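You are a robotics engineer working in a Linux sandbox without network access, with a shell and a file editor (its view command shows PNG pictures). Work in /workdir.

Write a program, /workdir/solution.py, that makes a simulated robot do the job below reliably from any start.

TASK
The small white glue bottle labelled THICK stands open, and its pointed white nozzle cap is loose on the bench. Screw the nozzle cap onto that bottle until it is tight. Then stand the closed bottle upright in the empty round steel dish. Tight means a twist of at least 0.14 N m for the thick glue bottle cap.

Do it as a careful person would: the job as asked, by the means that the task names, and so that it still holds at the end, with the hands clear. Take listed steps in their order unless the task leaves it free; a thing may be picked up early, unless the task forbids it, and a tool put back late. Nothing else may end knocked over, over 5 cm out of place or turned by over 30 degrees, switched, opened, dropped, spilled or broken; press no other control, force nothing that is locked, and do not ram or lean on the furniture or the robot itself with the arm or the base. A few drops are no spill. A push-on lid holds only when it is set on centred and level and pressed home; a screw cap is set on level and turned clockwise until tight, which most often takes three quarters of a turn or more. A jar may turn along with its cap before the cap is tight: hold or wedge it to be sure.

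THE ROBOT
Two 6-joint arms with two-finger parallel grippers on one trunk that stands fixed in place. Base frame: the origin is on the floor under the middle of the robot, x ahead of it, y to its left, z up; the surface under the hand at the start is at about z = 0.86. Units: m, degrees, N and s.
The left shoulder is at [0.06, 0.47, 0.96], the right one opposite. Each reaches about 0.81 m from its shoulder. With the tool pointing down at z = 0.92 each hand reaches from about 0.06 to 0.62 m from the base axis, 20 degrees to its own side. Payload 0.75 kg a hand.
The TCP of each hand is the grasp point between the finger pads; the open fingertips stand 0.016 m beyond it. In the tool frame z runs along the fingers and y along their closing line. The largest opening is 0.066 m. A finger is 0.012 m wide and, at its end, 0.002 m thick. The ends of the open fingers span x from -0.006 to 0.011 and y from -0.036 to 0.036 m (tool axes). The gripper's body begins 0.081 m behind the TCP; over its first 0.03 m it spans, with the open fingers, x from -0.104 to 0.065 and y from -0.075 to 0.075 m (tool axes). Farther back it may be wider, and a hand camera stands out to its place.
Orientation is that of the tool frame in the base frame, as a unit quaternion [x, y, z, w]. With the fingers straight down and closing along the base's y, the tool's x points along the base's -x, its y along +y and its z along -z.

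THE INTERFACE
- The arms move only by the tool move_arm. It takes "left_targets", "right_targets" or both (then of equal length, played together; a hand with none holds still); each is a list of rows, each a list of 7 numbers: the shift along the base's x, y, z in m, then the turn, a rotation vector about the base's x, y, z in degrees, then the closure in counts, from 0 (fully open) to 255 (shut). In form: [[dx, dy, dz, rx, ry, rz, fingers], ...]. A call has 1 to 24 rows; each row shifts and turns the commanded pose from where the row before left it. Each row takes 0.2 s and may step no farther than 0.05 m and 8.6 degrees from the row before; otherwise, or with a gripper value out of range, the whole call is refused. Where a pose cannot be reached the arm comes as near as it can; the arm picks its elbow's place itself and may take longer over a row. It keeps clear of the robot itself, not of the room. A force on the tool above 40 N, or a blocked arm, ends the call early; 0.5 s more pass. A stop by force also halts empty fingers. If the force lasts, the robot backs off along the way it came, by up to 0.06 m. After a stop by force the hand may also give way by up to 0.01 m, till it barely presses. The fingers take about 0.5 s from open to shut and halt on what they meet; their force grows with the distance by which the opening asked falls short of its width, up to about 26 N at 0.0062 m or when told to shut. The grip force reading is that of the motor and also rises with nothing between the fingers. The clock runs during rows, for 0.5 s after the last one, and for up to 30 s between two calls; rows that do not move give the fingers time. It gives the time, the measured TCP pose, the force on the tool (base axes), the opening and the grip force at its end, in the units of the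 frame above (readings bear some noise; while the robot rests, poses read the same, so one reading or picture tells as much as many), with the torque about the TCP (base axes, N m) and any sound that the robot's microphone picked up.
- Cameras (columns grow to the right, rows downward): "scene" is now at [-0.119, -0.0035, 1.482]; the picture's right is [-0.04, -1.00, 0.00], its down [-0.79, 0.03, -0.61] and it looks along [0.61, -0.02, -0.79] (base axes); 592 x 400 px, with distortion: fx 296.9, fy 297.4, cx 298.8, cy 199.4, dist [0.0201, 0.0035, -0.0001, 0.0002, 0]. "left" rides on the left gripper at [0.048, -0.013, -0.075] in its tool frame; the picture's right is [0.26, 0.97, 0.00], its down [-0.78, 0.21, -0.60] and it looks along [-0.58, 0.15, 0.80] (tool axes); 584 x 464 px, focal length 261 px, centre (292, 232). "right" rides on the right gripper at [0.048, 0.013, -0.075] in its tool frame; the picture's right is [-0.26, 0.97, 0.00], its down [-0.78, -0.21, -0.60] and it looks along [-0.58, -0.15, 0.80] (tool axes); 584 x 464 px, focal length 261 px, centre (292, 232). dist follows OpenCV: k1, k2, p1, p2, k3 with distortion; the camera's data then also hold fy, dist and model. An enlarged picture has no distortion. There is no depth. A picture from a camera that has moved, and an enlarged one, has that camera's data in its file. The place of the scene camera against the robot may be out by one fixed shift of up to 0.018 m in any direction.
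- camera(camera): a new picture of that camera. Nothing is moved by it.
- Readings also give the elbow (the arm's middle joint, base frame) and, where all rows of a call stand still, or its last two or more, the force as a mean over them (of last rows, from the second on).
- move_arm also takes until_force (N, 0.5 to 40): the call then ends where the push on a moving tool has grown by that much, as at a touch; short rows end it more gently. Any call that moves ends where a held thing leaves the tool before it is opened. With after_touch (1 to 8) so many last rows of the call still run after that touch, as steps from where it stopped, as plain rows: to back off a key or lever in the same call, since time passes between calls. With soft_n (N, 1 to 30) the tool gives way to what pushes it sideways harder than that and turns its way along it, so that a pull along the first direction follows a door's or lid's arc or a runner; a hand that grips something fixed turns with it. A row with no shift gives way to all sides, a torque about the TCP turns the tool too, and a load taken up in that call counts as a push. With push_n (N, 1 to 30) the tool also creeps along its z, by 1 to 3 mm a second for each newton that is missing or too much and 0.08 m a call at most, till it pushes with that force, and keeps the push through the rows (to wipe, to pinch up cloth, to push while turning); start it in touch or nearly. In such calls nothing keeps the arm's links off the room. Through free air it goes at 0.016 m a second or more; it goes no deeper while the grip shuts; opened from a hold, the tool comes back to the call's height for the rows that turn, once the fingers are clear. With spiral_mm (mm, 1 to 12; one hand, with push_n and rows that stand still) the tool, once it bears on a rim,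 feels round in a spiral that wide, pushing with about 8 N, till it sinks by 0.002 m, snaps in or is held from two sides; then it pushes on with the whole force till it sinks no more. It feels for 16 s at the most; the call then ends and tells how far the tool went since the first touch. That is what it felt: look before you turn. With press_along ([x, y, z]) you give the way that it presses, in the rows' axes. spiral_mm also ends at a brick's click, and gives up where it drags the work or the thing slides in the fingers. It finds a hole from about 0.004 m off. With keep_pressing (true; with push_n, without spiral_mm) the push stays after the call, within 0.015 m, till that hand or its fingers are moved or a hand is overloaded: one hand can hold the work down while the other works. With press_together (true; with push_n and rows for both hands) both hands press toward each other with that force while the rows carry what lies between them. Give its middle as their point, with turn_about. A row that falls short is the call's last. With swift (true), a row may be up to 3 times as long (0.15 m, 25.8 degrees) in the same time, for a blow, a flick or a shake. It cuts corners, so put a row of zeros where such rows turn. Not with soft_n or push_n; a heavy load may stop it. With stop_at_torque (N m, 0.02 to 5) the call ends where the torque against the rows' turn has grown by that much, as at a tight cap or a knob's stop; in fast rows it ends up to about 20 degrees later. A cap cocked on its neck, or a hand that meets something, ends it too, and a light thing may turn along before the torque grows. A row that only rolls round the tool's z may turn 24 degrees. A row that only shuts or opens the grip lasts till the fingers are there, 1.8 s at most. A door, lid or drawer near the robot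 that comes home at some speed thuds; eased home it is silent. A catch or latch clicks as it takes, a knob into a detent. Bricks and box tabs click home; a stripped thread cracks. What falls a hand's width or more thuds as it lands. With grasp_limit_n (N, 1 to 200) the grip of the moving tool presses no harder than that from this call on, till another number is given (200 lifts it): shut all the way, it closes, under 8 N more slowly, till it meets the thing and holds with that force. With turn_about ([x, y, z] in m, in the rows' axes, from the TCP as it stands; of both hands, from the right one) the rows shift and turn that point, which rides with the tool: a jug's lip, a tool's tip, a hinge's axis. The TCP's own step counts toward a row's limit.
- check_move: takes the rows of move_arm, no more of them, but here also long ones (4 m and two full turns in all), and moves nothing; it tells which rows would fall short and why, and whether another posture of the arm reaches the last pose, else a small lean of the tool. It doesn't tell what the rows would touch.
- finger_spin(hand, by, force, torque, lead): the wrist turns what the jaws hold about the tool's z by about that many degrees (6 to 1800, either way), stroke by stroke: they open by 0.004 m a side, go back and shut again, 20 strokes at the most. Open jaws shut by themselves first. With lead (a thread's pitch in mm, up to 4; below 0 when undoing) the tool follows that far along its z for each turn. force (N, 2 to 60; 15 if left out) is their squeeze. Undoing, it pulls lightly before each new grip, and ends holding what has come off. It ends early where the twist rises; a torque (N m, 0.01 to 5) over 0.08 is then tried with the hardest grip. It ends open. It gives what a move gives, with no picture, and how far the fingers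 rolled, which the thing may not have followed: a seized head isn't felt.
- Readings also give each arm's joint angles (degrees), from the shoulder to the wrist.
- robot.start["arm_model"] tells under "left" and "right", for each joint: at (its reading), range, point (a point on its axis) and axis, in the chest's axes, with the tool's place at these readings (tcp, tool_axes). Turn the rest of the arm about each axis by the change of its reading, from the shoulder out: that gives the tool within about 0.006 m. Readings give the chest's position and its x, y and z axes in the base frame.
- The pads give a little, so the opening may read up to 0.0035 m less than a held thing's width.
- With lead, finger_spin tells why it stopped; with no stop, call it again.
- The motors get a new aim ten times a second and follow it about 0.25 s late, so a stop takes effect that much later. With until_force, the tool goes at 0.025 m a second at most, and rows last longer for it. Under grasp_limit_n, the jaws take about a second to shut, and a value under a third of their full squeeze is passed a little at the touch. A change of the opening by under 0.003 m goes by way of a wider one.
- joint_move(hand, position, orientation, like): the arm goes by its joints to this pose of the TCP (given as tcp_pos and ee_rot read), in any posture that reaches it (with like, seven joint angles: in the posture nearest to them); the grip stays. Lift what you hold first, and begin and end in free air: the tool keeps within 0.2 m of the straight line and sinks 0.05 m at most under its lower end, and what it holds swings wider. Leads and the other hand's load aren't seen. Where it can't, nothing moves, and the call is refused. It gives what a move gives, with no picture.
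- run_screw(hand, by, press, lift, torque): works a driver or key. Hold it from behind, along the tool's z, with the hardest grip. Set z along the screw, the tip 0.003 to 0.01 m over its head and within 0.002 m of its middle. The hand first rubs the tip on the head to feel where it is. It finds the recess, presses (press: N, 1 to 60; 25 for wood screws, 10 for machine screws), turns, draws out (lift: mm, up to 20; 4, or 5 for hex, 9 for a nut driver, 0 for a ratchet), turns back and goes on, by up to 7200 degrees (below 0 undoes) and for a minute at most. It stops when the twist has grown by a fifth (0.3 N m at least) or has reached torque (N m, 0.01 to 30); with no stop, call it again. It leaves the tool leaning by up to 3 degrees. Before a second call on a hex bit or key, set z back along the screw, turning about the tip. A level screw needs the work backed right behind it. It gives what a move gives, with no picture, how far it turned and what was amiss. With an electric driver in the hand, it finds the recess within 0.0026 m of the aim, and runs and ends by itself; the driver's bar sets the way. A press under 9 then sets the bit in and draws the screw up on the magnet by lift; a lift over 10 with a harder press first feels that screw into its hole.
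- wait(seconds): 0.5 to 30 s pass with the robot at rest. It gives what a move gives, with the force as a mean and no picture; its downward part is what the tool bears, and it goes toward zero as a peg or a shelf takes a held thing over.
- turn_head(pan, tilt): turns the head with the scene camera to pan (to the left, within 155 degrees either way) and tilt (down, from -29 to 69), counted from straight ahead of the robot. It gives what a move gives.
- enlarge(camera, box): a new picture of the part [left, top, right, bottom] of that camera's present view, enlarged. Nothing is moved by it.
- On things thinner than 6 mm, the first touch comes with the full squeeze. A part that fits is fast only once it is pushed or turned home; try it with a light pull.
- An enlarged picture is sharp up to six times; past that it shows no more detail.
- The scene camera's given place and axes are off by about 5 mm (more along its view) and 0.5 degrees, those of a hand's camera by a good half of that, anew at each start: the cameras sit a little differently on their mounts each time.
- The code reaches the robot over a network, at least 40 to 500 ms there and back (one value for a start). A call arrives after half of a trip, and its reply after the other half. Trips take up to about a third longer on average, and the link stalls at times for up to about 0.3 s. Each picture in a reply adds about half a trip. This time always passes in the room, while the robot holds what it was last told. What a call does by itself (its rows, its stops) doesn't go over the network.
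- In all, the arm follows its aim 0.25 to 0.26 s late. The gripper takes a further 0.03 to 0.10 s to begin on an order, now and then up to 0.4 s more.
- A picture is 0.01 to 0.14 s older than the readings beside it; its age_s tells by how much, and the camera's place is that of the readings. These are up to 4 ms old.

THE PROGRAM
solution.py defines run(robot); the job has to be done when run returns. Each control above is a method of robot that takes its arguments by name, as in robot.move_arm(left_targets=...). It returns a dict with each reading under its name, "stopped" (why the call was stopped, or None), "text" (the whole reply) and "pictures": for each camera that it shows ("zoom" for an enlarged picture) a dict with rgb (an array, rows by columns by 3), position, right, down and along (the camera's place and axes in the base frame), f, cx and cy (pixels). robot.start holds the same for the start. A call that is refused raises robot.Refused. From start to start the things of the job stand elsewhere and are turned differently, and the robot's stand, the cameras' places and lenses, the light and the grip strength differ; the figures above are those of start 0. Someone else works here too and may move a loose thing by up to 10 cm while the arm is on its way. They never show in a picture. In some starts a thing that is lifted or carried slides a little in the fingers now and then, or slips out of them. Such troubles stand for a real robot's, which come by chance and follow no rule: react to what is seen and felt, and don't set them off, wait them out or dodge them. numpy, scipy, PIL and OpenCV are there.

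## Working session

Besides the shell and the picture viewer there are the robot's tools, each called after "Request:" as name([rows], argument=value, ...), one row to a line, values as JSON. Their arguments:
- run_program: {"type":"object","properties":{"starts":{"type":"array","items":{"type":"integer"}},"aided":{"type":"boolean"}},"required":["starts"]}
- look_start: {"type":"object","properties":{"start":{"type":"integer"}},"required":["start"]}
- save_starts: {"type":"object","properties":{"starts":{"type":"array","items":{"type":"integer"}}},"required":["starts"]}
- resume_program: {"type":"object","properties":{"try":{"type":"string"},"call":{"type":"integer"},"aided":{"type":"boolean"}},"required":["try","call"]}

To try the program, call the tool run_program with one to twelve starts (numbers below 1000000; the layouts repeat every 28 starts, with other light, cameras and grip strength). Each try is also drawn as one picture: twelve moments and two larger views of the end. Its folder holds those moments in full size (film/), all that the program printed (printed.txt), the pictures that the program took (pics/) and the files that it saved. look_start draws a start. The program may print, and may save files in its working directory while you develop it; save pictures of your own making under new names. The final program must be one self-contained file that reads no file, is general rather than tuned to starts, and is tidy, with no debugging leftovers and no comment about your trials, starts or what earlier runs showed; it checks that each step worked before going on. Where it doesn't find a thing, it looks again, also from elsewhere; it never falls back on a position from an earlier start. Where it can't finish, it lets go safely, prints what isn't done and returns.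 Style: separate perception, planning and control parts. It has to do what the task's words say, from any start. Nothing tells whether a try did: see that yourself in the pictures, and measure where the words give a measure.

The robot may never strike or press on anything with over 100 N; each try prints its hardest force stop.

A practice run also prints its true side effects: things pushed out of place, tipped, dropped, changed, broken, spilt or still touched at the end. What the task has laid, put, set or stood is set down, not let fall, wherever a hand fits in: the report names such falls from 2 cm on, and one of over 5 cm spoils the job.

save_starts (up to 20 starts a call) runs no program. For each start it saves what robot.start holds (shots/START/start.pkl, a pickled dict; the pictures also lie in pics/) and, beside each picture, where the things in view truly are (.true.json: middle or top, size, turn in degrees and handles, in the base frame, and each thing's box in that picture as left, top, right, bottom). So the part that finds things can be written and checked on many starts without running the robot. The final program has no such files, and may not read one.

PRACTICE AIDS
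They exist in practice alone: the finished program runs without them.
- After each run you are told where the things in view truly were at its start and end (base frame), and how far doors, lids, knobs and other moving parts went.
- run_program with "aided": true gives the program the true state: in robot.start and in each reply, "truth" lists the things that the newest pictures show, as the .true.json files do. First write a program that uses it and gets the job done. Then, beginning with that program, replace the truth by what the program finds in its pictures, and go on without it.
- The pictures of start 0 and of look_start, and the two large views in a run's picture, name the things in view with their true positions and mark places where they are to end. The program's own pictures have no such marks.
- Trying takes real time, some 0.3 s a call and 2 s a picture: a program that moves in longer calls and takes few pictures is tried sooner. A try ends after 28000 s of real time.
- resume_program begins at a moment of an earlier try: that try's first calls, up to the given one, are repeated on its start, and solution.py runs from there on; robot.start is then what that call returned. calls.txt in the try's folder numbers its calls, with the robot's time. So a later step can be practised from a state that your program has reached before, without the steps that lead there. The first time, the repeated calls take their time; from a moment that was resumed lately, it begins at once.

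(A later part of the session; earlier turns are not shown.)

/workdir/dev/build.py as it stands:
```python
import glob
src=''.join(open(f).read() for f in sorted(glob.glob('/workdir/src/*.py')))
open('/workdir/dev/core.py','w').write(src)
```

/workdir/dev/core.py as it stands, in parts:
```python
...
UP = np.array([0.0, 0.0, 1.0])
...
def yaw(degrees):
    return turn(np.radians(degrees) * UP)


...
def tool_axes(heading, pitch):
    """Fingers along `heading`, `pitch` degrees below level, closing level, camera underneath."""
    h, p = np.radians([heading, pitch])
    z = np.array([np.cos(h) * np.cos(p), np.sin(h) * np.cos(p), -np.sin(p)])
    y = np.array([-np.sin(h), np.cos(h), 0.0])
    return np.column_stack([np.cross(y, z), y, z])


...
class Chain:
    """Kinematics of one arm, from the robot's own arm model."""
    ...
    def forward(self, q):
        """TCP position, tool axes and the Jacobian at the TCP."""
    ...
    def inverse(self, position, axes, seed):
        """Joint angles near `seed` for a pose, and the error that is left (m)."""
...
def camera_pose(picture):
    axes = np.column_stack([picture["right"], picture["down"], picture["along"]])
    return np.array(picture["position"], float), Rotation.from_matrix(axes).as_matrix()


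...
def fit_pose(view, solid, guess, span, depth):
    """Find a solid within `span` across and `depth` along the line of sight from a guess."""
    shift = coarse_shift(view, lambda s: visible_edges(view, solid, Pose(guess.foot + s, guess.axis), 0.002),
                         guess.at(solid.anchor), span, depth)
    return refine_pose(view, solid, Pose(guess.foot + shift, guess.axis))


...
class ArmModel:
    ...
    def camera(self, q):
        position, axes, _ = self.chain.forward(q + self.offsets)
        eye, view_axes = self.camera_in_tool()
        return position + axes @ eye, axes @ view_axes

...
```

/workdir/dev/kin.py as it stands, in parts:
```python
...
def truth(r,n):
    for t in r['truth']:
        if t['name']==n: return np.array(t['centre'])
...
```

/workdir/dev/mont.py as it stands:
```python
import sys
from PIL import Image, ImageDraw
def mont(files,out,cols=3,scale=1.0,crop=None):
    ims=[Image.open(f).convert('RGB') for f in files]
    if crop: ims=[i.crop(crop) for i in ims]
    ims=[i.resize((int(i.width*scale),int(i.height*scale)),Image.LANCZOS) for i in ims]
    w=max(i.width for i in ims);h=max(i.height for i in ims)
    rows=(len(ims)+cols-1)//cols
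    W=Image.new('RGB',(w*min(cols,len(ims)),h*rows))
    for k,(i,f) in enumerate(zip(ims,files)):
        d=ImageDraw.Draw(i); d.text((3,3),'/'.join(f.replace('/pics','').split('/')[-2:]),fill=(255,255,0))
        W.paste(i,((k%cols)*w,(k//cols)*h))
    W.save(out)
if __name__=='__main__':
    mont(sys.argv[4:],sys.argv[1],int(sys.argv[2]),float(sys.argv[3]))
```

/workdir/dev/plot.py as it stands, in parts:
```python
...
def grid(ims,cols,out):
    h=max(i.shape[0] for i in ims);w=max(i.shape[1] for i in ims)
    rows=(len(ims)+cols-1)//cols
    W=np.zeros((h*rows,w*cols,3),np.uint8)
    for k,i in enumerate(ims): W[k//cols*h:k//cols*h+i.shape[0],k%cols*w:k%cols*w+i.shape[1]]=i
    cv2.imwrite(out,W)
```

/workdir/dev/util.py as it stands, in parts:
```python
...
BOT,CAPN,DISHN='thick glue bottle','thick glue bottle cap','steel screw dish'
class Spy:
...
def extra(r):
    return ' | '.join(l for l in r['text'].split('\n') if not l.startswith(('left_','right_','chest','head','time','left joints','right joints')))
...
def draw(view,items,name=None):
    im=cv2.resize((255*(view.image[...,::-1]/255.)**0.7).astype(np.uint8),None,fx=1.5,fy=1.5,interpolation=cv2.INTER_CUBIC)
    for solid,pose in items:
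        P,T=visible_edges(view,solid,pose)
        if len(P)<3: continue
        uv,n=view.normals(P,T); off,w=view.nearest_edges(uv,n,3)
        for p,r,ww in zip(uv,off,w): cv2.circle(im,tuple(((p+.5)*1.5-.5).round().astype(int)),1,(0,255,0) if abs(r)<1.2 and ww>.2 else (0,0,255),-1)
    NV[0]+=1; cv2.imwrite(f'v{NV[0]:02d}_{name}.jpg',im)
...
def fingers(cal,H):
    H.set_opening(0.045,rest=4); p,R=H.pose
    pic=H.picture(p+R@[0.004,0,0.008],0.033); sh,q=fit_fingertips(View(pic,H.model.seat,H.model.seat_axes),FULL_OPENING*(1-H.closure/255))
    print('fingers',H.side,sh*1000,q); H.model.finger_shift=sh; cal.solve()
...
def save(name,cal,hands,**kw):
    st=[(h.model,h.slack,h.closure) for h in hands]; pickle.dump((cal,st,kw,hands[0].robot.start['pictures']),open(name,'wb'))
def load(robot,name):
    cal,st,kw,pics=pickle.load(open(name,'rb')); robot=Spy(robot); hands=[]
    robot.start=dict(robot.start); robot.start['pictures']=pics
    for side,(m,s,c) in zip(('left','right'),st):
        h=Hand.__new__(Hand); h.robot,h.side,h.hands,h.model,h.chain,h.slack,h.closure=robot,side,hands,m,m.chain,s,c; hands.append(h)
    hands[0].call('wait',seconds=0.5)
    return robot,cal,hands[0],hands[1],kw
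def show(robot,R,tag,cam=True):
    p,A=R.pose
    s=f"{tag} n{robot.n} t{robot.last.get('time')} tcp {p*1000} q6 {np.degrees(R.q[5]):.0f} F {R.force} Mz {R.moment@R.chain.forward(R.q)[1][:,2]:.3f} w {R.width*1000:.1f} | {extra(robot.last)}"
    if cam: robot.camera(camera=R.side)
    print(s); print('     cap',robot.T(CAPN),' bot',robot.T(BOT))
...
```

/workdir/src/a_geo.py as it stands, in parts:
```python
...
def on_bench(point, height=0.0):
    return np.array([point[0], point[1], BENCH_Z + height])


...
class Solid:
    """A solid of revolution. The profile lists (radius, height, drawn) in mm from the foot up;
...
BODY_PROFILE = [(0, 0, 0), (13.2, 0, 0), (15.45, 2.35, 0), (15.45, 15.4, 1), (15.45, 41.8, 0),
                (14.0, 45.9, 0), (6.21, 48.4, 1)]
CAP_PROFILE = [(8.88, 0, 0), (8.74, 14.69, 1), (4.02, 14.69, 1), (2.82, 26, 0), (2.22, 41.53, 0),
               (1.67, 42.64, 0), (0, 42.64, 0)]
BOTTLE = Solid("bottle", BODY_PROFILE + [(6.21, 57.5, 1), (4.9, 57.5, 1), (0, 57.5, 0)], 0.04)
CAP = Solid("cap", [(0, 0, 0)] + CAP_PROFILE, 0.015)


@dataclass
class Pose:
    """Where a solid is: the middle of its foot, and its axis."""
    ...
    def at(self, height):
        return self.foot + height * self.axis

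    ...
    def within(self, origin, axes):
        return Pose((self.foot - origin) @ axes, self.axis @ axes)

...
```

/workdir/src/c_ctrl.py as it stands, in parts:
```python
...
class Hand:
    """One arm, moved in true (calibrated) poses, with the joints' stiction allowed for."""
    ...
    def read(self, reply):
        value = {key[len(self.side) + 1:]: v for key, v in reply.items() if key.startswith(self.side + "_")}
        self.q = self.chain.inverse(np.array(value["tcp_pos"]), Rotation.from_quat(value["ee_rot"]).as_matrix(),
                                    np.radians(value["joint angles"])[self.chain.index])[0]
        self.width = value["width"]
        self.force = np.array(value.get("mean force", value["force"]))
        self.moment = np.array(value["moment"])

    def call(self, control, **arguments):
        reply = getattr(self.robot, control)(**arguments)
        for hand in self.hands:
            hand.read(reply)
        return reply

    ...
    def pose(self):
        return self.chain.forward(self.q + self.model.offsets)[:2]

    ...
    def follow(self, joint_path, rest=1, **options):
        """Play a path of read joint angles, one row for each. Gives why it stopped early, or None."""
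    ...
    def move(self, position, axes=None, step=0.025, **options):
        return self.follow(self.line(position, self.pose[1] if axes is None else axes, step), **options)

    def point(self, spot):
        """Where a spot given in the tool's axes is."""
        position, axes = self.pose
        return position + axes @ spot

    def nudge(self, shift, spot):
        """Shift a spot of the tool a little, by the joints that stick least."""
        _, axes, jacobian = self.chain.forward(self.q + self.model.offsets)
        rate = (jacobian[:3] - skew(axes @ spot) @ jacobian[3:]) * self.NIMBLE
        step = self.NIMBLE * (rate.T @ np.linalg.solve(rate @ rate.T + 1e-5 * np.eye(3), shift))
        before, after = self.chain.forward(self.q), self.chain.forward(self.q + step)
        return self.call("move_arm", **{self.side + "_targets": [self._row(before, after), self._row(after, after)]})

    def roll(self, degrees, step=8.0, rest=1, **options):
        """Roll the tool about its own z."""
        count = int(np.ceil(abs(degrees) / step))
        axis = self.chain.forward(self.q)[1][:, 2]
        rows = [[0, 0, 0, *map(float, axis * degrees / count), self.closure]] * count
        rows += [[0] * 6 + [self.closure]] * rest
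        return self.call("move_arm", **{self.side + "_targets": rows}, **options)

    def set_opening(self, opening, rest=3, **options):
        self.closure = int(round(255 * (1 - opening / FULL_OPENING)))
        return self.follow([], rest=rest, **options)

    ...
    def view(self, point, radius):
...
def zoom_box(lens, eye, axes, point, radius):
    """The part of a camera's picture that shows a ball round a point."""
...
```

```bash
cd /workdir
cat > dev/t7.py <<'EOF'
import sys,pickle; sys.path.insert(0,'/workdir/dev')
from util import *
st=pickle.load(open('/workdir/shots/16/start.pkl','rb'))
C={s:Chain(st['arm_model'][s],np.array(st['chest position'])) for s in('left','right')}
print(np.degrees(C['left'].limits).T, C['left'].shoulder)
def ik(s,p,A):
    ch=C[s]; w=p-0.2*A[:,2]; b=np.arctan2(*(w-ch.shoulder)[1::-1])
    q,e=ch.inverse(p,A,np.r_[b,np.radians([20,80,0,50,0])]); return np.degrees(q),e
for x in(0.33,0.38,0.43):
  res=[]
  for y in np.arange(-0.1,0.11,0.05):
    for hr in(50,60,70,80,90):
      for pr in(40,45,50,55,60):
        A=tool_axes(hr,pr); M=np.array([x,y,0.95]); qr,er=ik('right',M,A); a=-A[:,2]
        for hl in(-50,-60,-70,-80,-90):
            d=yaw(hl)[:,0]; pl=np.arctan2(d@a,a[2]); z=d*np.cos(pl)-UP*np.sin(pl); B=np.column_stack([-a,np.cross(z,-a),z])
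            ql,el=ik('left',M-a*0.044,B)
            if max(er,el)<1e-3 and qr[2]>25 and ql[2]>25: res.append((min(qr[4],ql[4])-0.1*max(abs(qr[3]),abs(ql[3])),y,hr,pr,hl,np.degrees(pl),qr,ql))
  res.sort(key=lambda r:-r[0])
  for r in res[:5]: print(x,np.round(r[:6],2),r[6].round(),r[7].round())
EOF
python3 dev/t7.py; python3 dev/mont.py /tmp/m.png 3 1.0 shots/{0,3,5,11,14,19}/pics/*scene.png
```

```text
[[-175. -104.    2. -175. -105. -175.]
 [ 175.   70.  178.  175.  126.  175.]] [0.06 0.47 0.96]
0.33 [ 42.6    0.1   50.    60.   -90.    23.86] [ 67.  39.  57. -10.  56.  21.] [  31.   17.  125.   99.   52. -157.]
0.33 [ 40.43   0.1   60.    60.   -90.    26.57] [66. 38. 58. -3. 54.  7.] [  32.   16.  125.   96.   50. -149.]
0.33 [ 38.91   0.1   70.    60.   -90.    28.48] [64. 39. 58.  4. 54. -8.] [  32.   15.  125.   93.   48. -142.]
0.33 [ 37.93   0.1   80.    60.   -90.    29.62] [ 62.  39.  56.  11.  56. -22.] [  33.   14.  125.   92.   47. -136.]
0.33 [ 37.91   0.1   50.    60.   -80.    20.36] [ 67.  39.  57. -10.  56.  21.] [  34.   16.  131.  118.   50. -171.]
0.38 [ 45.37   0.1   50.    60.   -90.    23.86] [63. 46. 45. -7. 60. 15.] [  27.   23.  114.   92.   55. -151.]
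0.38 [ 43.58   0.1   60.    60.   -90.    26.57] [61. 45. 46. -0. 59.  1.] [  27.   21.  115.   89.   52. -144.]
0.38 [ 42.34   0.1   70.    60.   -90.    28.48] [ 59.  45.  46.   6.  60. -13.] [  28.   20.  115.   87.   51. -137.]
0.38 [ 41.52   0.1   80.    60.   -90.    29.62] [ 57.  47.  42.  12.  63. -26.] [  28.   19.  116.   86.   50. -131.]
0.38 [ 41.47   0.1   50.    55.   -90.    28.21] [ 63.  41.  55. -10.  50.  17.] [  27.   21.  113.   86.   52. -148.]
0.43 [ 46.47   0.1   50.    55.   -90.    28.21] [58. 49. 40. -6. 56. 10.] [  24.   28.  102.   80.   55. -142.]
0.43 [ 45.25   0.1   60.    55.   -90.    31.23] [56. 49. 41.  3. 55. -4.] [  25.   26.  102.   76.   53. -133.]
0.43 [ 44.41   0.1   70.    55.   -90.    33.34] [ 54.  50.  38.  10.  58. -19.] [  25.   25.  102.   74.   52. -125.]
0.43 [ 44.24   0.1   90.    40.   -90.    50.  ] [ 48.  47.  51.  42.  49. -61.] [ 29.  21.  98.  47.  50. -89.]
0.43 [ 44.06  -0.1   90.    40.   -90.    50.  ] [ 30.  21.  97.  60.  50. -95.] [ 48.  46.  55.  33.  53. -56.]
```

View /tmp/m.png

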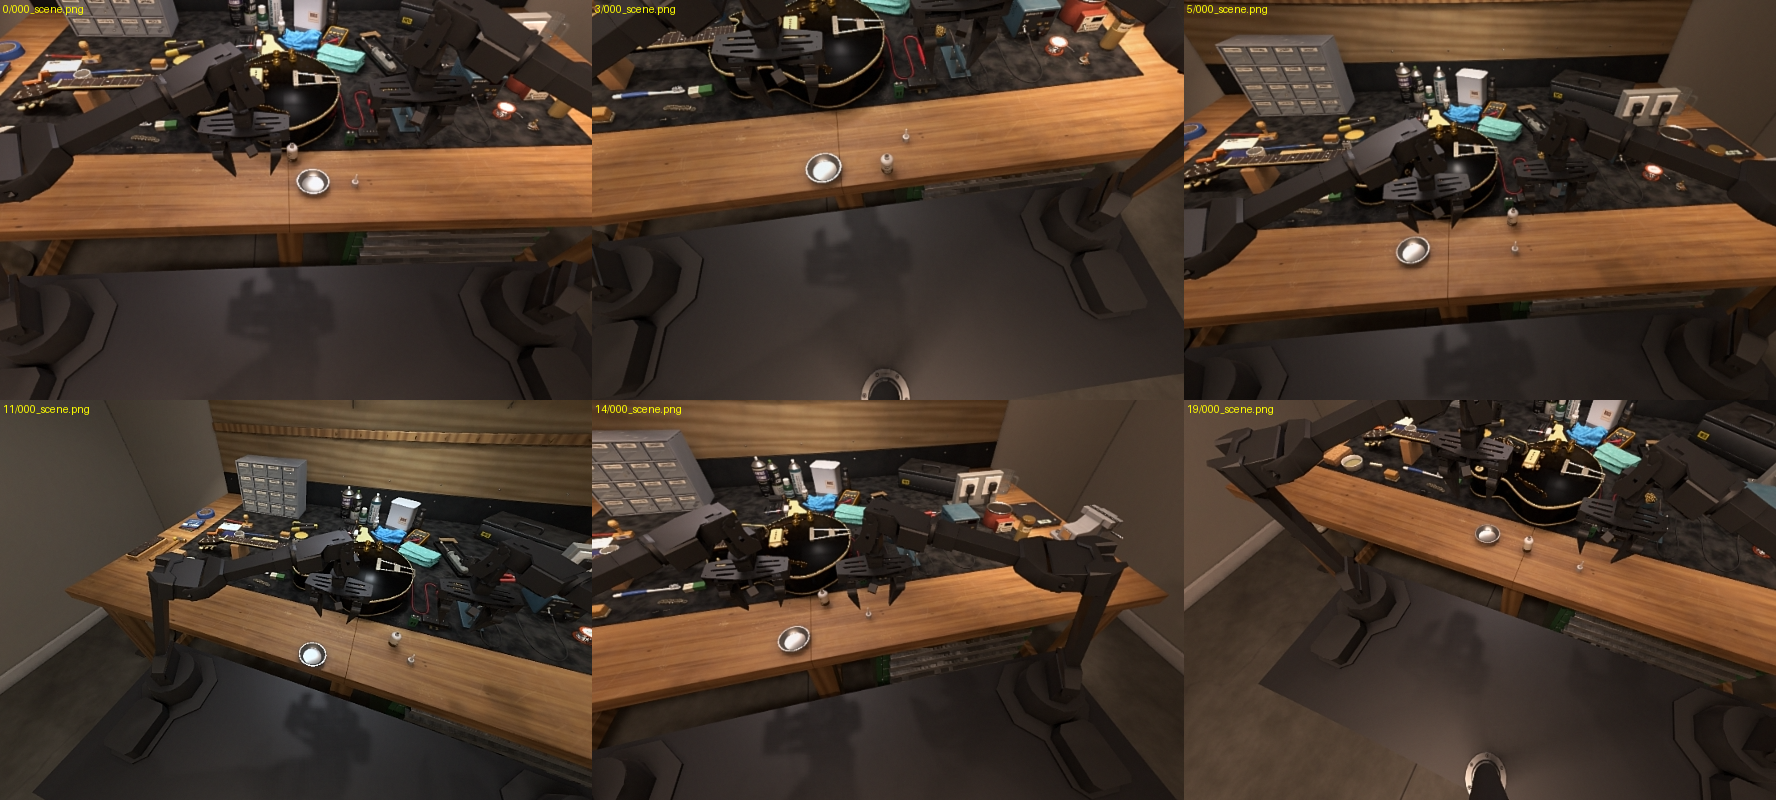

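```bash
cd /workdir && python3 - <<'EOF'
s=open('src/a_geo.py').read()
s=s.replace('''CAP = Solid("cap", [(0, 0, 0)] + CAP_PROFILE, 0.015)
''','''CAP = Solid("cap", [(0, 0, 0)] + CAP_PROFILE, 0.015)
BODY = Solid("body", BODY_PROFILE + [(0, 48.4, 0)], 0.03)
CLOSED = Solid("closed bottle", BODY_PROFILE + [(6.21, 49.4, 0)] + [(r, z + 49.4, d) for r, z, d in CAP_PROFILE], 0.045)
''')
open('src/a_geo.py','w').write(s)
EOF
python3 dev/build.py
cat > solution.py <<'EOF'
import sys; sys.path.insert(0,'/workdir/dev')
from util import *
def run(robot):
    robot,cal,L,R,kw=load(robot,'/workdir/runs/017_start16/state.pkl')
    t,b,bm,A,spot=kw['t'],kw['b'],kw['bm'],kw['A'],kw['spot']
    R.follow([],rest=5,push_n=6); show(robot,R,'push')
    for i in range(3):
        R.roll(40,step=8,rest=0,push_n=6); show(robot,R,'roll')
    R.move(R.pose[0]+UP*0.04); show(robot,R,'lift')
    M=np.array([0.35,0.03,0.965]); A=tool_axes(70,55)
    A0=tool_axes(70,90); R.roll(-np.degrees(R.q[5])); R.move(on_bench(R.pose[0],0.115),A0); R.move(M,A); show(robot,R,'V')
    P,A=R.pose; a=-A[:,2]; bot=Pose(P+A@spot-a*0.051,a)
    def left_axes(a,hl=-90):
        d=yaw(hl)[:,0]; pl=np.arctan2(d@a,a[2]); z=d*np.cos(pl)-UP*np.sin(pl); return np.column_stack([-a,np.cross(z,-a),z])
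    B=left_axes(a); L.move(bot.at(0.022)-0.12*B[:,2],B); fingers(cal,L); L.set_opening(0.066); print(np.degrees(L.q))
    for back,span in((0.07,0.04),(0.04,0.015),(0.0,0.01)):
        v=L.view(bot.at(0.03),0.04+span); bot,q=fit_pose(v,BODY,bot,span,span); draw(v,[(BODY,bot)],'left')
        print('left sees',q,bot.within(*L.pose))
        B=left_axes(bot.axis); L.move(bot.at(0.022)-(back-0.005)*B[:,2]-0.004*B[:,0],B)
    for i in range(4):
        v=L.view(bot.at(0.03),0.05); bot,q=fit_pose(v,BODY,bot,0.006,0.006); draw(v,[(BODY,bot)],'left'); print('left sees',q,bot.within(*L.pose))
        e=bot.at(0.022)-L.point(np.array([0.004,0,-0.005]))
        if np.linalg.norm(e)<0.002: break
        L.nudge(0.8*e,np.zeros(3))
    L.set_opening(0,rest=5); show(robot,L,'left shut'); show(robot,R,'right')
    robot.enlarge(camera='scene',box=zoom_box(robot.start['pictures']['scene'],*camera_pose(robot.start['pictures']['scene']),M,0.15))
    R.call('wait',seconds=0.5); save('state.pkl',cal,[L,R],t=t,b=b,bot=bot,spot=spot); print('saved at',72+robot.n)
    r=R.call('finger_spin',hand='right',by=400,force=15,torque=0.2,lead=3); print(r.keys()); show(robot,R,'spin'); show(robot,L,'left')
EOF
```

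```text
(no output)
```

Request:
resume_program(try="017_start16", call=72, aided=true)

```text
start 16: the program ran to its end; ended at 190 s after 34 calls; force stops 0; side effects: thick glue is still touched; picture: runs/020_start16/film.png
truly, at the start (base frame, m): thick glue bottle middle [0.401, -0.075, 0.889], turned -176.0 degrees; screw dish top [0.315, 0.068, 0.862], turned -175.0 degrees; steel screw dish middle [0.315, 0.068, 0.869], turned -175.0 degrees; thick glue bottle cap middle [0.35, -0.13, 0.881], turned -90.0 degrees; green battery middle [0.51, -0.135, 0.887], turned -90.0 degrees; black spare pickup middle [0.54, -0.21, 0.873], turned -90.0 degrees; bass thumbwheel middle [0.661, 0.112, 0.971], turned to 0.0 degrees (shut 0.0, open 360.0); soldering iron middle [0.641, -0.335, 0.904], turned 0.0 degrees; pickup selector switch middle [0.6, 0.316, 0.967], turned to -0.0 degrees (shut -22.0, open 22.0); soldering iron stand middle [0.63, -0.335, 0.889], turned -90.0 degrees
truly, at the end (base frame, m): thick glue bottle middle [0.377, 0.037, 0.932], turned -136.0 degrees; screw dish top [0.315, 0.068, 0.862], turned -175.0 degrees; thick glue bottle cap middle [0.368, 0.015, 0.966], turned 97.0 degrees; steel screw dish middle [0.315, 0.068, 0.869], turned -175.0 degrees; green battery middle [0.51, -0.135, 0.887], turned -90.0 degrees; black spare pickup middle [0.54, -0.21, 0.873], turned -90.0 degrees; tailpiece middle [0.7, -0.01, 0.966], turned to -0.0 degrees (shut 0.0, open 110.0); gold guitar middle [0.7, 0.399, 0.926], turned -90.0 degrees; braided pickup lead middle [0.737, 0.19, 0.894]; red test probe middle [0.671, -0.236, 0.868], turned 180.0 degrees; neck pickup middle [0.741, 0.225, 0.982], turned -108.0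 degrees; black test probe middle [0.665, -0.258, 0.868], turned 180.0 degrees; neck volume knob middle [0.797, 0.082, 0.972], turned to 0.0 degrees (shut 0.0, open 300.0); soldering iron middle [0.641, -0.335, 0.904], turned 0.0 degrees; soldering iron stand middle [0.63, -0.335, 0.889], turned -90.0 degrees
truly, parts that move: bass thumbwheel turns from 0 (shut) to 360 (open) degrees: 0 at the start, 0 to 0 on the way, 0 at the end; pickup selector switch turns from -22 (shut) to 22 (open) degrees: -0 at the start, -0 to -0 on the way, -0 at the end; tailpiece turns from 0 (shut) to 110 (open) degrees: -0 at the start, -0 to -0 on the way, -0 at the end; neck volume knob turns from 0 (shut) to 300 (open) degrees: 0 at the start, 0 to 0 on the way, 0 at the end
Mz -0.021 w 16.4 | 
     cap [0.403, -0.079, 0.933] yaw 138.0 tilt 3 z [0.911, 0.955]  bot [0.402, -0.077, 0.889] yaw 139.0 tilt 2 z [0.859, 0.919]
lift n10 t91.8 tcp [382.69 -68.98 950.99] q6 72 F [-10.9 -12.2  -6.6] Mz 0.036 w 16.4 | 
     cap [0.4, -0.08, 0.959] yaw 138.0 tilt 2 z [0.937, 0.981]  bot [0.398, -0.079, 0.915] yaw 139.0 tilt 2 z [0.885, 0.945]
V n14 t98.7 tcp [351.73  30.47 963.55] q6 -17 F [13.4 19.2  0.6] Mz -0.021 w 16.4 | 
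     cap [0.369, 0.018, 0.97] yaw -136.0 tilt 32 z [0.946, 0.994]  bot [0.378, 0.04, 0.933] yaw -135.0 tilt 32 z [0.898, 0.968]
fingers left [-2.29  1.29  0.67] 1.0
[  26.24    5.1   116.73   69.03   53.29 -117.4 ]
left sees 0.8819605708122253 Pose(foot=array([0.01, 0.01, 0.13]), axis=array([-1.  , -0.03, -0.04]))
left sees 0.7841292023658752 Pose(foot=array([0.02, 0.01, 0.06]), axis=array([-1.  , -0.01,  0.01]))
left sees 0.8454095721244812 Pose(foot=array([0.02, 0.  , 0.03]), axis=array([-1.  ,  0.  ,  0.01]))
left sees 0.8232176303863525 Pose(foot=array([ 0.03,  0.  , -0.  ]), axis=array([-1., -0., -0.]))
left shut n27 t113.9 tcp [369.5  32.4 923.9] q6 -123 F [-8.25  9.59  3.03] Mz 0.064 w 25.0 | 
     cap [0.368, 0.017, 0.972] yaw -136.0 tilt 33 z [0.948, 0.996]  bot [0.377, 0.039, 0.935] yaw -136.0 tilt 33 z [0.9, 0.97]
right n28 tNone tcp [350.26  29.86 965.44] q6 -17 F [ 5.95  8.85 -1.95] Mz 0.057 w 16.4 | taken
     cap [0.368, 0.017, 0.972] yaw -136.0 tilt 33 z [0.948, 0.996]  bot [0.377, 0.039, 0.935] yaw -136.0 tilt 33 z [0.9, 0.97]
saved at 103
dict_keys(['stopped', 'text', 'time', 'left_tcp_pos', 'left_ee_rot', 'left_force', 'left_moment', 'left_width', 'left_grasp_force', 'left_joint angles', 'left_elbow', 'right_tcp_pos', 'right_ee_rot', 'right_force', 'right_moment', 'right_width', 'right_grasp_force', 'right_joint angles', 'right_elbow', 'chest position', 'chest axes', 'head pan, tilt', 'fingers rolled', 'strokes', 'truth', 'pictures'])
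spin n32 t189.9 tcp [345.94  18.12 966.34] q6 175 F [6.4 8.7 1.1] Mz -0.056 w 65.7 | stopped: the force on the tool changed by as much as was asked; the commanded pose is now the measured one | fingers rolled: 148.0 | strokes: 5
     cap [0.368, 0.015, 0.966] yaw 97.0 tilt 35 z [0.942, 0.991]  bot [0.377, 0.037, 0.932] yaw -136.0 tilt 35 z [0.896, 0.967]
left n33 tNone tcp [369.6  30.8 920.1] q6 -123 F [-0.5  0.   1.3] Mz 0.044 w 25.0 | taken
     cap [0.368, 0.015, 0.966] yaw 97.0 tilt 35 z [0.942, 0.991]  bot [0.377, 0.037, 0.932] yaw -136.0 tilt 35 z [0.896, 0.967]
```

```bash
cd /workdir/runs/020_start16 && head -16 printed.txt; ls . pics
```

```text
push n2 t85.2 tcp [383.16 -66.95 927.06] q6 -48 F [ 8.37 10.6  12.15] Mz -0.059 w 16.5 | 
     cap [0.399, -0.078, 0.934] yaw -101.0 tilt 2 z [0.912, 0.956]  bot [0.4, -0.078, 0.889] yaw 144.0 tilt 1 z [0.859, 0.918]
roll n4 t86.9 tcp [384.08 -65.97 926.29] q6 -8 F [ 3.   5.  13.5] Mz -0.065 w 16.5 | 
     cap [0.401, -0.077, 0.933] yaw -141.0 tilt 1 z [0.912, 0.955]  bot [0.401, -0.077, 0.889] yaw 142.0 tilt 0 z [0.86, 0.918]
roll n6 t88.6 tcp [385.41 -65.78 925.43] q6 32 F [ 8.3 11.  17.7] Mz 0.004 w 16.2 | 
     cap [0.402, -0.077, 0.933] yaw 178.0 tilt 1 z [0.911, 0.955]  bot [0.402, -0.077, 0.889] yaw 140.0 tilt 1 z [0.859, 0.918]
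roll n8 t90.5 tcp [385.81 -66.65 925.45] q6 72 F [-0.7 -1.7  9. ] Mz -0.021 w 16.4 | 
     cap [0.403, -0.079, 0.933] yaw 138.0 tilt 3 z [0.911, 0.955]  bot [0.402, -0.077, 0.889] yaw 139.0 tilt 2 z [0.859, 0.919]
lift n10 t91.8 tcp [382.69 -68.98 950.99] q6 72 F [-10.9 -12.2  -6.6] Mz 0.036 w 16.4 | 
     cap [0.4, -0.08, 0.959] yaw 138.0 tilt 2 z [0.937, 0.981]  bot [0.398, -0.079, 0.915] yaw 139.0 tilt 2 z [0.885, 0.945]
V n14 t98.7 tcp [351.73  30.47 963.55] q6 -17 F [13.4 19.2  0.6] Mz -0.021 w 16.4 | 
     cap [0.369, 0.018, 0.97] yaw -136.0 tilt 32 z [0.946, 0.994]  bot [0.378, 0.04, 0.933] yaw -135.0 tilt 32 z [0.898, 0.968]
fingers left [-2.29  1.29  0.67] 1.0
[  26.24    5.1   116.73   69.03   53.29 -117.4 ]
left sees 0.8819605708122253 Pose(foot=array([0.01, 0.01, 0.13]), axis=array([-1.  , -0.03, -0.04]))
left sees 0.7841292023658752 Pose(foot=array([0.02, 0.01, 0.06]), axis=array([-1.  , -0.01,  0.01]))
.:
calls.txt
film
film.png
pics
printed.txt
solution.py
state.pkl
v01_left.jpg
v02_left.jpg
v03_left.jpg
v04_left.jpg

pics:
088_right.json
088_right.png
091_right.json
091_right.png
093_right.json
093_right.png
096_right.json
096_right.png
098_right.json
098_right.png
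100_right.json
100_right.png
105_right.json
105_right.png
109_zoom.json
109_zoom.png
111_zoom.json
111_zoom.png
114_zoom.json
114_zoom.png
116_zoom.json
116_zoom.png
118_zoom.json
118_zoom.png
120_left.json
120_left.png
121_right.json
121_right.png
122_zoom.json
122_zoom.png
127_right.json
127_right.png
128_left.json
128_left.png
```

```bash
cd /workdir/runs/020_start16 && python3 ../../dev/mont.py /tmp/m.png 3 0.7 v01*.jpg v02*.jpg v04*.jpg pics/122_zoom.png pics/127_right.png pics/128_left.png
```

```text
(no output)
```

View /tmp/m.png

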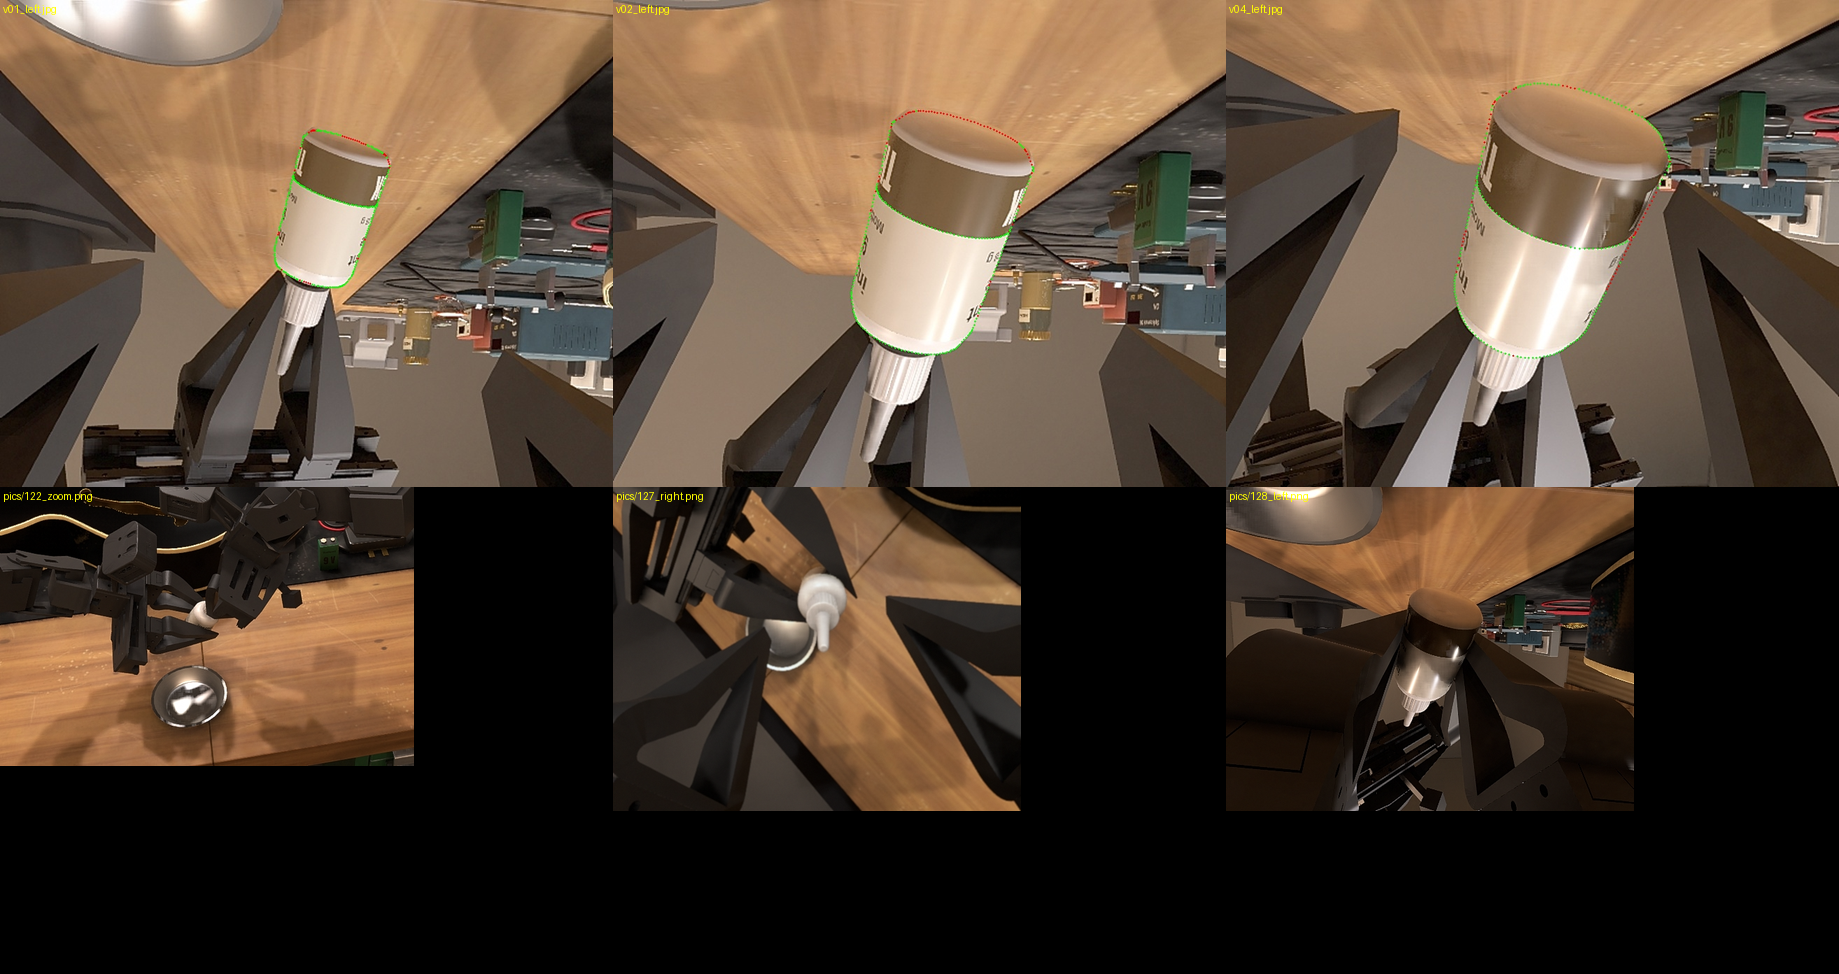

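```bash
cd /workdir
cat > solution.py <<'EOF'
import sys; sys.path.insert(0,'/workdir/dev')
from util import *
def run(robot):
    robot,cal,L,R,kw=load(robot,'/workdir/runs/020_start16/state.pkl')
    def line(tag):
        r=robot.last; z=R.chain.forward(R.q)[1][:,2]
        s=f"{tag} q6 {np.degrees(R.q[5]):.1f} Mz {R.moment@z:.3f} L {L.moment@z:.3f} tcp {R.pose[0]*1000} w {R.width*1000:.1f} {extra(r)}"
        robot.camera(camera='left'); print(s,robot.truth[CAPN]['yaw'],robot.truth[BOT]['yaw'],robot.truth[BOT]['tilt'])
    line('start'); print(robot.last.keys())
    for i in range(3): R.roll(30,step=6,rest=2); line('free')
    print(R.call('wait',seconds=0.5)['text'])
    for i in range(18): R.roll(5,step=2.5,rest=2); line('step')
EOF
```

```text
(no output)
```

Request:
resume_program(try="020_start16", call=103, aided=true)

```text
start 16: the program ran to its end; ended at 151 s after 45 calls; force stops 0; side effects: thick glue is still touched; thick glue/cap is still touched; picture: runs/021_start16/film.png
truly, at the start (base frame, m): thick glue bottle middle [0.401, -0.075, 0.889], turned -176.0 degrees; screw dish top [0.315, 0.068, 0.862], turned -175.0 degrees; steel screw dish middle [0.315, 0.068, 0.869], turned -175.0 degrees; thick glue bottle cap middle [0.35, -0.13, 0.881], turned -90.0 degrees; green battery middle [0.51, -0.135, 0.887], turned -90.0 degrees; black spare pickup middle [0.54, -0.21, 0.873], turned -90.0 degrees; bass thumbwheel middle [0.661, 0.112, 0.971], turned to 0.0 degrees (shut 0.0, open 360.0); soldering iron middle [0.641, -0.335, 0.904], turned 0.0 degrees; pickup selector switch middle [0.6, 0.316, 0.967], turned to -0.0 degrees (shut -22.0, open 22.0); soldering iron stand middle [0.63, -0.335, 0.889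], turned -90.0 degrees
truly, at the end (base frame, m): thick glue bottle middle [0.375, 0.035, 0.935], turned -138.0 degrees; screw dish top [0.315, 0.068, 0.862], turned -175.0 degrees; thick glue bottle cap middle [0.365, 0.013, 0.97], turned 87.0 degrees; steel screw dish middle [0.315, 0.068, 0.869], turned -175.0 degrees; green battery middle [0.51, -0.135, 0.887], turned -90.0 degrees; black spare pickup middle [0.54, -0.21, 0.873], turned -90.0 degrees; tailpiece middle [0.7, -0.01, 0.966], turned to -0.0 degrees (shut 0.0, open 110.0); gold guitar middle [0.7, 0.399, 0.926], turned -90.0 degrees; red test probe middle [0.671, -0.236, 0.868], turned 180.0 degrees; neck pickup middle [0.741, 0.225, 0.982], turned -108.0 degrees; black test probe middle [0.665, -0.258, 0.868], turned 180.0 degrees; neck volume knob middle [0.797, 0.082, 0.972], turned to 0.0 degrees (shut 0.0, open 300.0); soldering iron middle [0.641, -0.335, 0.904], turned 0.0 degrees; soldering iron stand middle [0.63, -0.335, 0.889], turned -90.0 degrees
truly, parts that move: bass thumbwheel turns from 0 (shut) to 360 (open) degrees: 0 at the start, 0 to 0 on the way, 0 at the end; pickup selector switch turns from -22 (shut) to 22 (open) degrees: -0 at the start, -0 to -0 on the way, -0 at the end; tailpiece turns from 0 (shut) to 110 (open) degrees: -0 at the start, -0 to -0 on the way, -0 at the end; neck volume knob turns from 0 (shut) to 300 (open) degrees: 0 at the start, 0 to 0 on the way, 0 at the end
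071 tcp [350.17  29.53 963.93] w 16.6  -166.0 -136.0 32
free q6 47.5 Mz -0.021 L 0.129 tcp [349.29  28.63 964.36] w 16.6  166.0 -136.0 32
free q6 80.0 Mz -0.001 L 0.143 tcp [348.8   28.51 964.38] w 16.6  141.0 -136.0 32
time: 123.9
left_tcp_pos: [0.3683, 0.0294, 0.9244]
left_ee_rot: [0.691, 0.544, -0.297, 0.372]
left_force: [-4.4, 2.9, 2.3]
left_mean force: [-4.13, 3.05, 2.75]
left_moment: [0.13, 0.01, -0.04]
left_width: 0.0257
left_grasp_force: 23.9
left_joint angles: [41.5, 23.0, 0.0, 103.7, 80.3, 39.8, -122.7]
left_elbow: [0.1886, 0.3568, 1.213]
right_tcp_pos: [0.3603, 0.0301, 0.9735]
right_ee_rot: [0.164, 0.936, 0.289, 0.119]
right_force: [0.2, -1.9, -5.0]
right_mean force: [-0.31, -2.22, -4.81]
right_moment: [0.02, 0.04, 0.06]
right_width: 0.0166
right_grasp_force: 24.2
right_joint angles: [59.3, 23.6, 0.0, 81.2, -1.5, 38.8, 80.1]
right_elbow: [0.1514, -0.3216, 1.21]
chest position: [-0.0002, 0.0001, 0.96]
chest axes: [[1.0, 0.0, 0.0], [0.0, 1.0, 0.0], [0.0, 0.0, 1.0]]
head pan, tilt: [-11.0, 53.1]
step q6 85.4 Mz -0.016 L 0.116 tcp [348.93  28.44 964.6 ] w 16.6  136.0 -136.0 32
step q6 91.1 Mz -0.033 L 0.052 tcp [348.86  28.39 964.63] w 16.6  132.0 -136.0 33
step q6 95.9 Mz -0.028 L 0.016 tcp [348.96  28.37 964.8 ] w 16.6  127.0 -136.0 33
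step q6 101.7 Mz -0.107 L 0.010 tcp [348.9   28.36 964.88] w 16.6  122.0 -136.0 33
step q6 107.1 Mz -0.041 L 0.173 tcp [349.02  28.45 964.95] w 16.6  118.0 -136.0 33
step q6 112.4 Mz -0.152 L 0.072 tcp [348.95  28.48 964.98] w 16.6  113.0 -136.0 33
step q6 117.2 Mz -0.203 L 0.054 tcp [349.11  28.44 965.02] w 16.6  108.0 -136.0 33
step q6 122.8 Mz -0.167 L 0.097 tcp [348.94  28.46 965.04] w 16.6  103.0 -136.0 33
step q6 128.2 Mz -0.204 L 0.137 tcp [348.89  28.46 964.94] w 16.7  98.0 -136.0 33
step q6 133.4 Mz -0.236 L 0.136 tcp [348.83  28.51 964.98] w 16.9  94.0 -136.0 33
step q6 138.2 Mz -0.242 L 0.189 tcp [348.8   28.31 964.88] w 17.0  90.0 -136.0 33
step q6 143.9 Mz -0.418 L 0.155 tcp [348.64  28.34 965.01] w 16.8  88.0 -137.0 34
step q6 149.6 Mz -0.196 L 0.252 tcp [348.51  28.55 965.02] w 17.2  88.0 -137.0 34
step q6 154.6 Mz -0.341 L 0.114 tcp [348.39  28.75 965.11] w 17.1  88.0 -137.0 34
step q6 159.7 Mz -0.235 L 0.199 tcp [348.39  28.84 965.39] w 16.7  88.0 -137.0 34
step q6 165.2 Mz -0.384 L 0.115 tcp [348.01  28.91 965.57] w 16.7  88.0 -138.0 34
step q6 170.9 Mz -0.320 L 0.178 tcp [347.92  29.07 965.82] w 16.7  86.0 -138.0 35
step q6 174.8 Mz -0.194 L 0.124 tcp [347.77  28.94 966.19] w 16.8  87.0 -138.0 35
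```

```bash
cd /workdir/runs/021_start16 && head -32 printed.txt | cut -c1-220
```

```text
start q6 -17.9 Mz 0.051 L 0.188 tcp [350.55  29.58 964.3 ] w 16.6  -135.0 -136.0 32
dict_keys(['stopped', 'text', 'taken', 'truth', 'pictures'])
free q6 14.5 Mz -0.042 L 0.071 tcp [350.17  29.53 963.93] w 16.6  -166.0 -136.0 32
free q6 47.5 Mz -0.021 L 0.129 tcp [349.29  28.63 964.36] w 16.6  166.0 -136.0 32
free q6 80.0 Mz -0.001 L 0.143 tcp [348.8   28.51 964.38] w 16.6  141.0 -136.0 32
time: 123.9
left_tcp_pos: [0.3683, 0.0294, 0.9244]
left_ee_rot: [0.691, 0.544, -0.297, 0.372]
left_force: [-4.4, 2.9, 2.3]
left_mean force: [-4.13, 3.05, 2.75]
left_moment: [0.13, 0.01, -0.04]
left_width: 0.0257
left_grasp_force: 23.9
left_joint angles: [41.5, 23.0, 0.0, 103.7, 80.3, 39.8, -122.7]
left_elbow: [0.1886, 0.3568, 1.213]
right_tcp_pos: [0.3603, 0.0301, 0.9735]
right_ee_rot: [0.164, 0.936, 0.289, 0.119]
right_force: [0.2, -1.9, -5.0]
right_mean force: [-0.31, -2.22, -4.81]
right_moment: [0.02, 0.04, 0.06]
right_width: 0.0166
right_grasp_force: 24.2
right_joint angles: [59.3, 23.6, 0.0, 81.2, -1.5, 38.8, 80.1]
right_elbow: [0.1514, -0.3216, 1.21]
chest position: [-0.0002, 0.0001, 0.96]
chest axes: [[1.0, 0.0, 0.0], [0.0, 1.0, 0.0], [0.0, 0.0, 1.0]]
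head pan, tilt: [-11.0, 53.1]
step q6 85.4 Mz -0.016 L 0.116 tcp [348.93  28.44 964.6 ] w 16.6  136.0 -136.0 32
step q6 91.1 Mz -0.033 L 0.052 tcp [348.86  28.39 964.63] w 16.6  132.0 -136.0 33
step q6 95.9 Mz -0.028 L 0.016 tcp [348.96  28.37 964.8 ] w 16.6  127.0 -136.0 33
step q6 101.7 Mz -0.107 L 0.010 tcp [348.9   28.36 964.88] w 16.6  122.0 -136.0 33
step q6 107.1 Mz -0.041 L 0.173 tcp [349.02  28.45 964.95] w 16.6  118.0 -136.0 33
```

```bash
cd /workdir
cat > solution.py <<'EOF'
import sys; sys.path.insert(0,'/workdir/dev')
from util import *
def run(robot):
    robot=Spy(robot); hands=[]; L=Hand(robot,'left',hands); R=Hand(robot,'right',hands)
    for H,s in((L,1),(R,-1)):
        q=np.radians([-15*s,-15,105,0,88,0]); n=int(np.abs(q-H.q).max()/0.08)+1
        H.follow([H.q+(q-H.q)*(i+1)/n for i in range(n)]); print(H.pose[0],np.degrees(H.q))
    robot.turn_head(pan=0,tilt=50)
    pic=robot.camera(camera='scene')['pictures']['scene']; tiles=[]
    for y in(-0.22,0.05,0.32):
        tiles.append(robot.enlarge(camera='scene',box=zoom_box(pic,*camera_pose(pic),np.array([0.40,y,0.88]),0.16))['pictures']['zoom'])
    pickle.dump((pic,tiles,robot.truth),open('survey.pkl','wb'))
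EOF
python3 - <<'EOF'
import sys,pickle; sys.path.insert(0,'/workdir/dev')
from util import *; from plot import grid
ims=[]
for r in('013_start16','013_start7'):
    _,log=pickle.load(open(f'/workdir/runs/{r}/views.pkl','rb'))
    ims+=[o['pic']['rgb'][...,::-1] for o in log if o['name']==DISHN]
print(len(ims)); grid([ims[i] for i in (0,1,2,4,8,10)],3,'/tmp/m.png')
st=pickle.load(open('/workdir/shots/16/start.pkl','rb'))
C=Chain(st['arm_model']['right'],np.array(st['chest position'])); p,A,_=C.forward(np.radians([15,-15,105,0,88,0])); print(p,A)
EOF
```

```text
14
[ 0.34 -0.4   1.07] [[-0.97 -0.26  0.03]
 [-0.26  0.97  0.01]
 [-0.04 -0.   -1.  ]]
```

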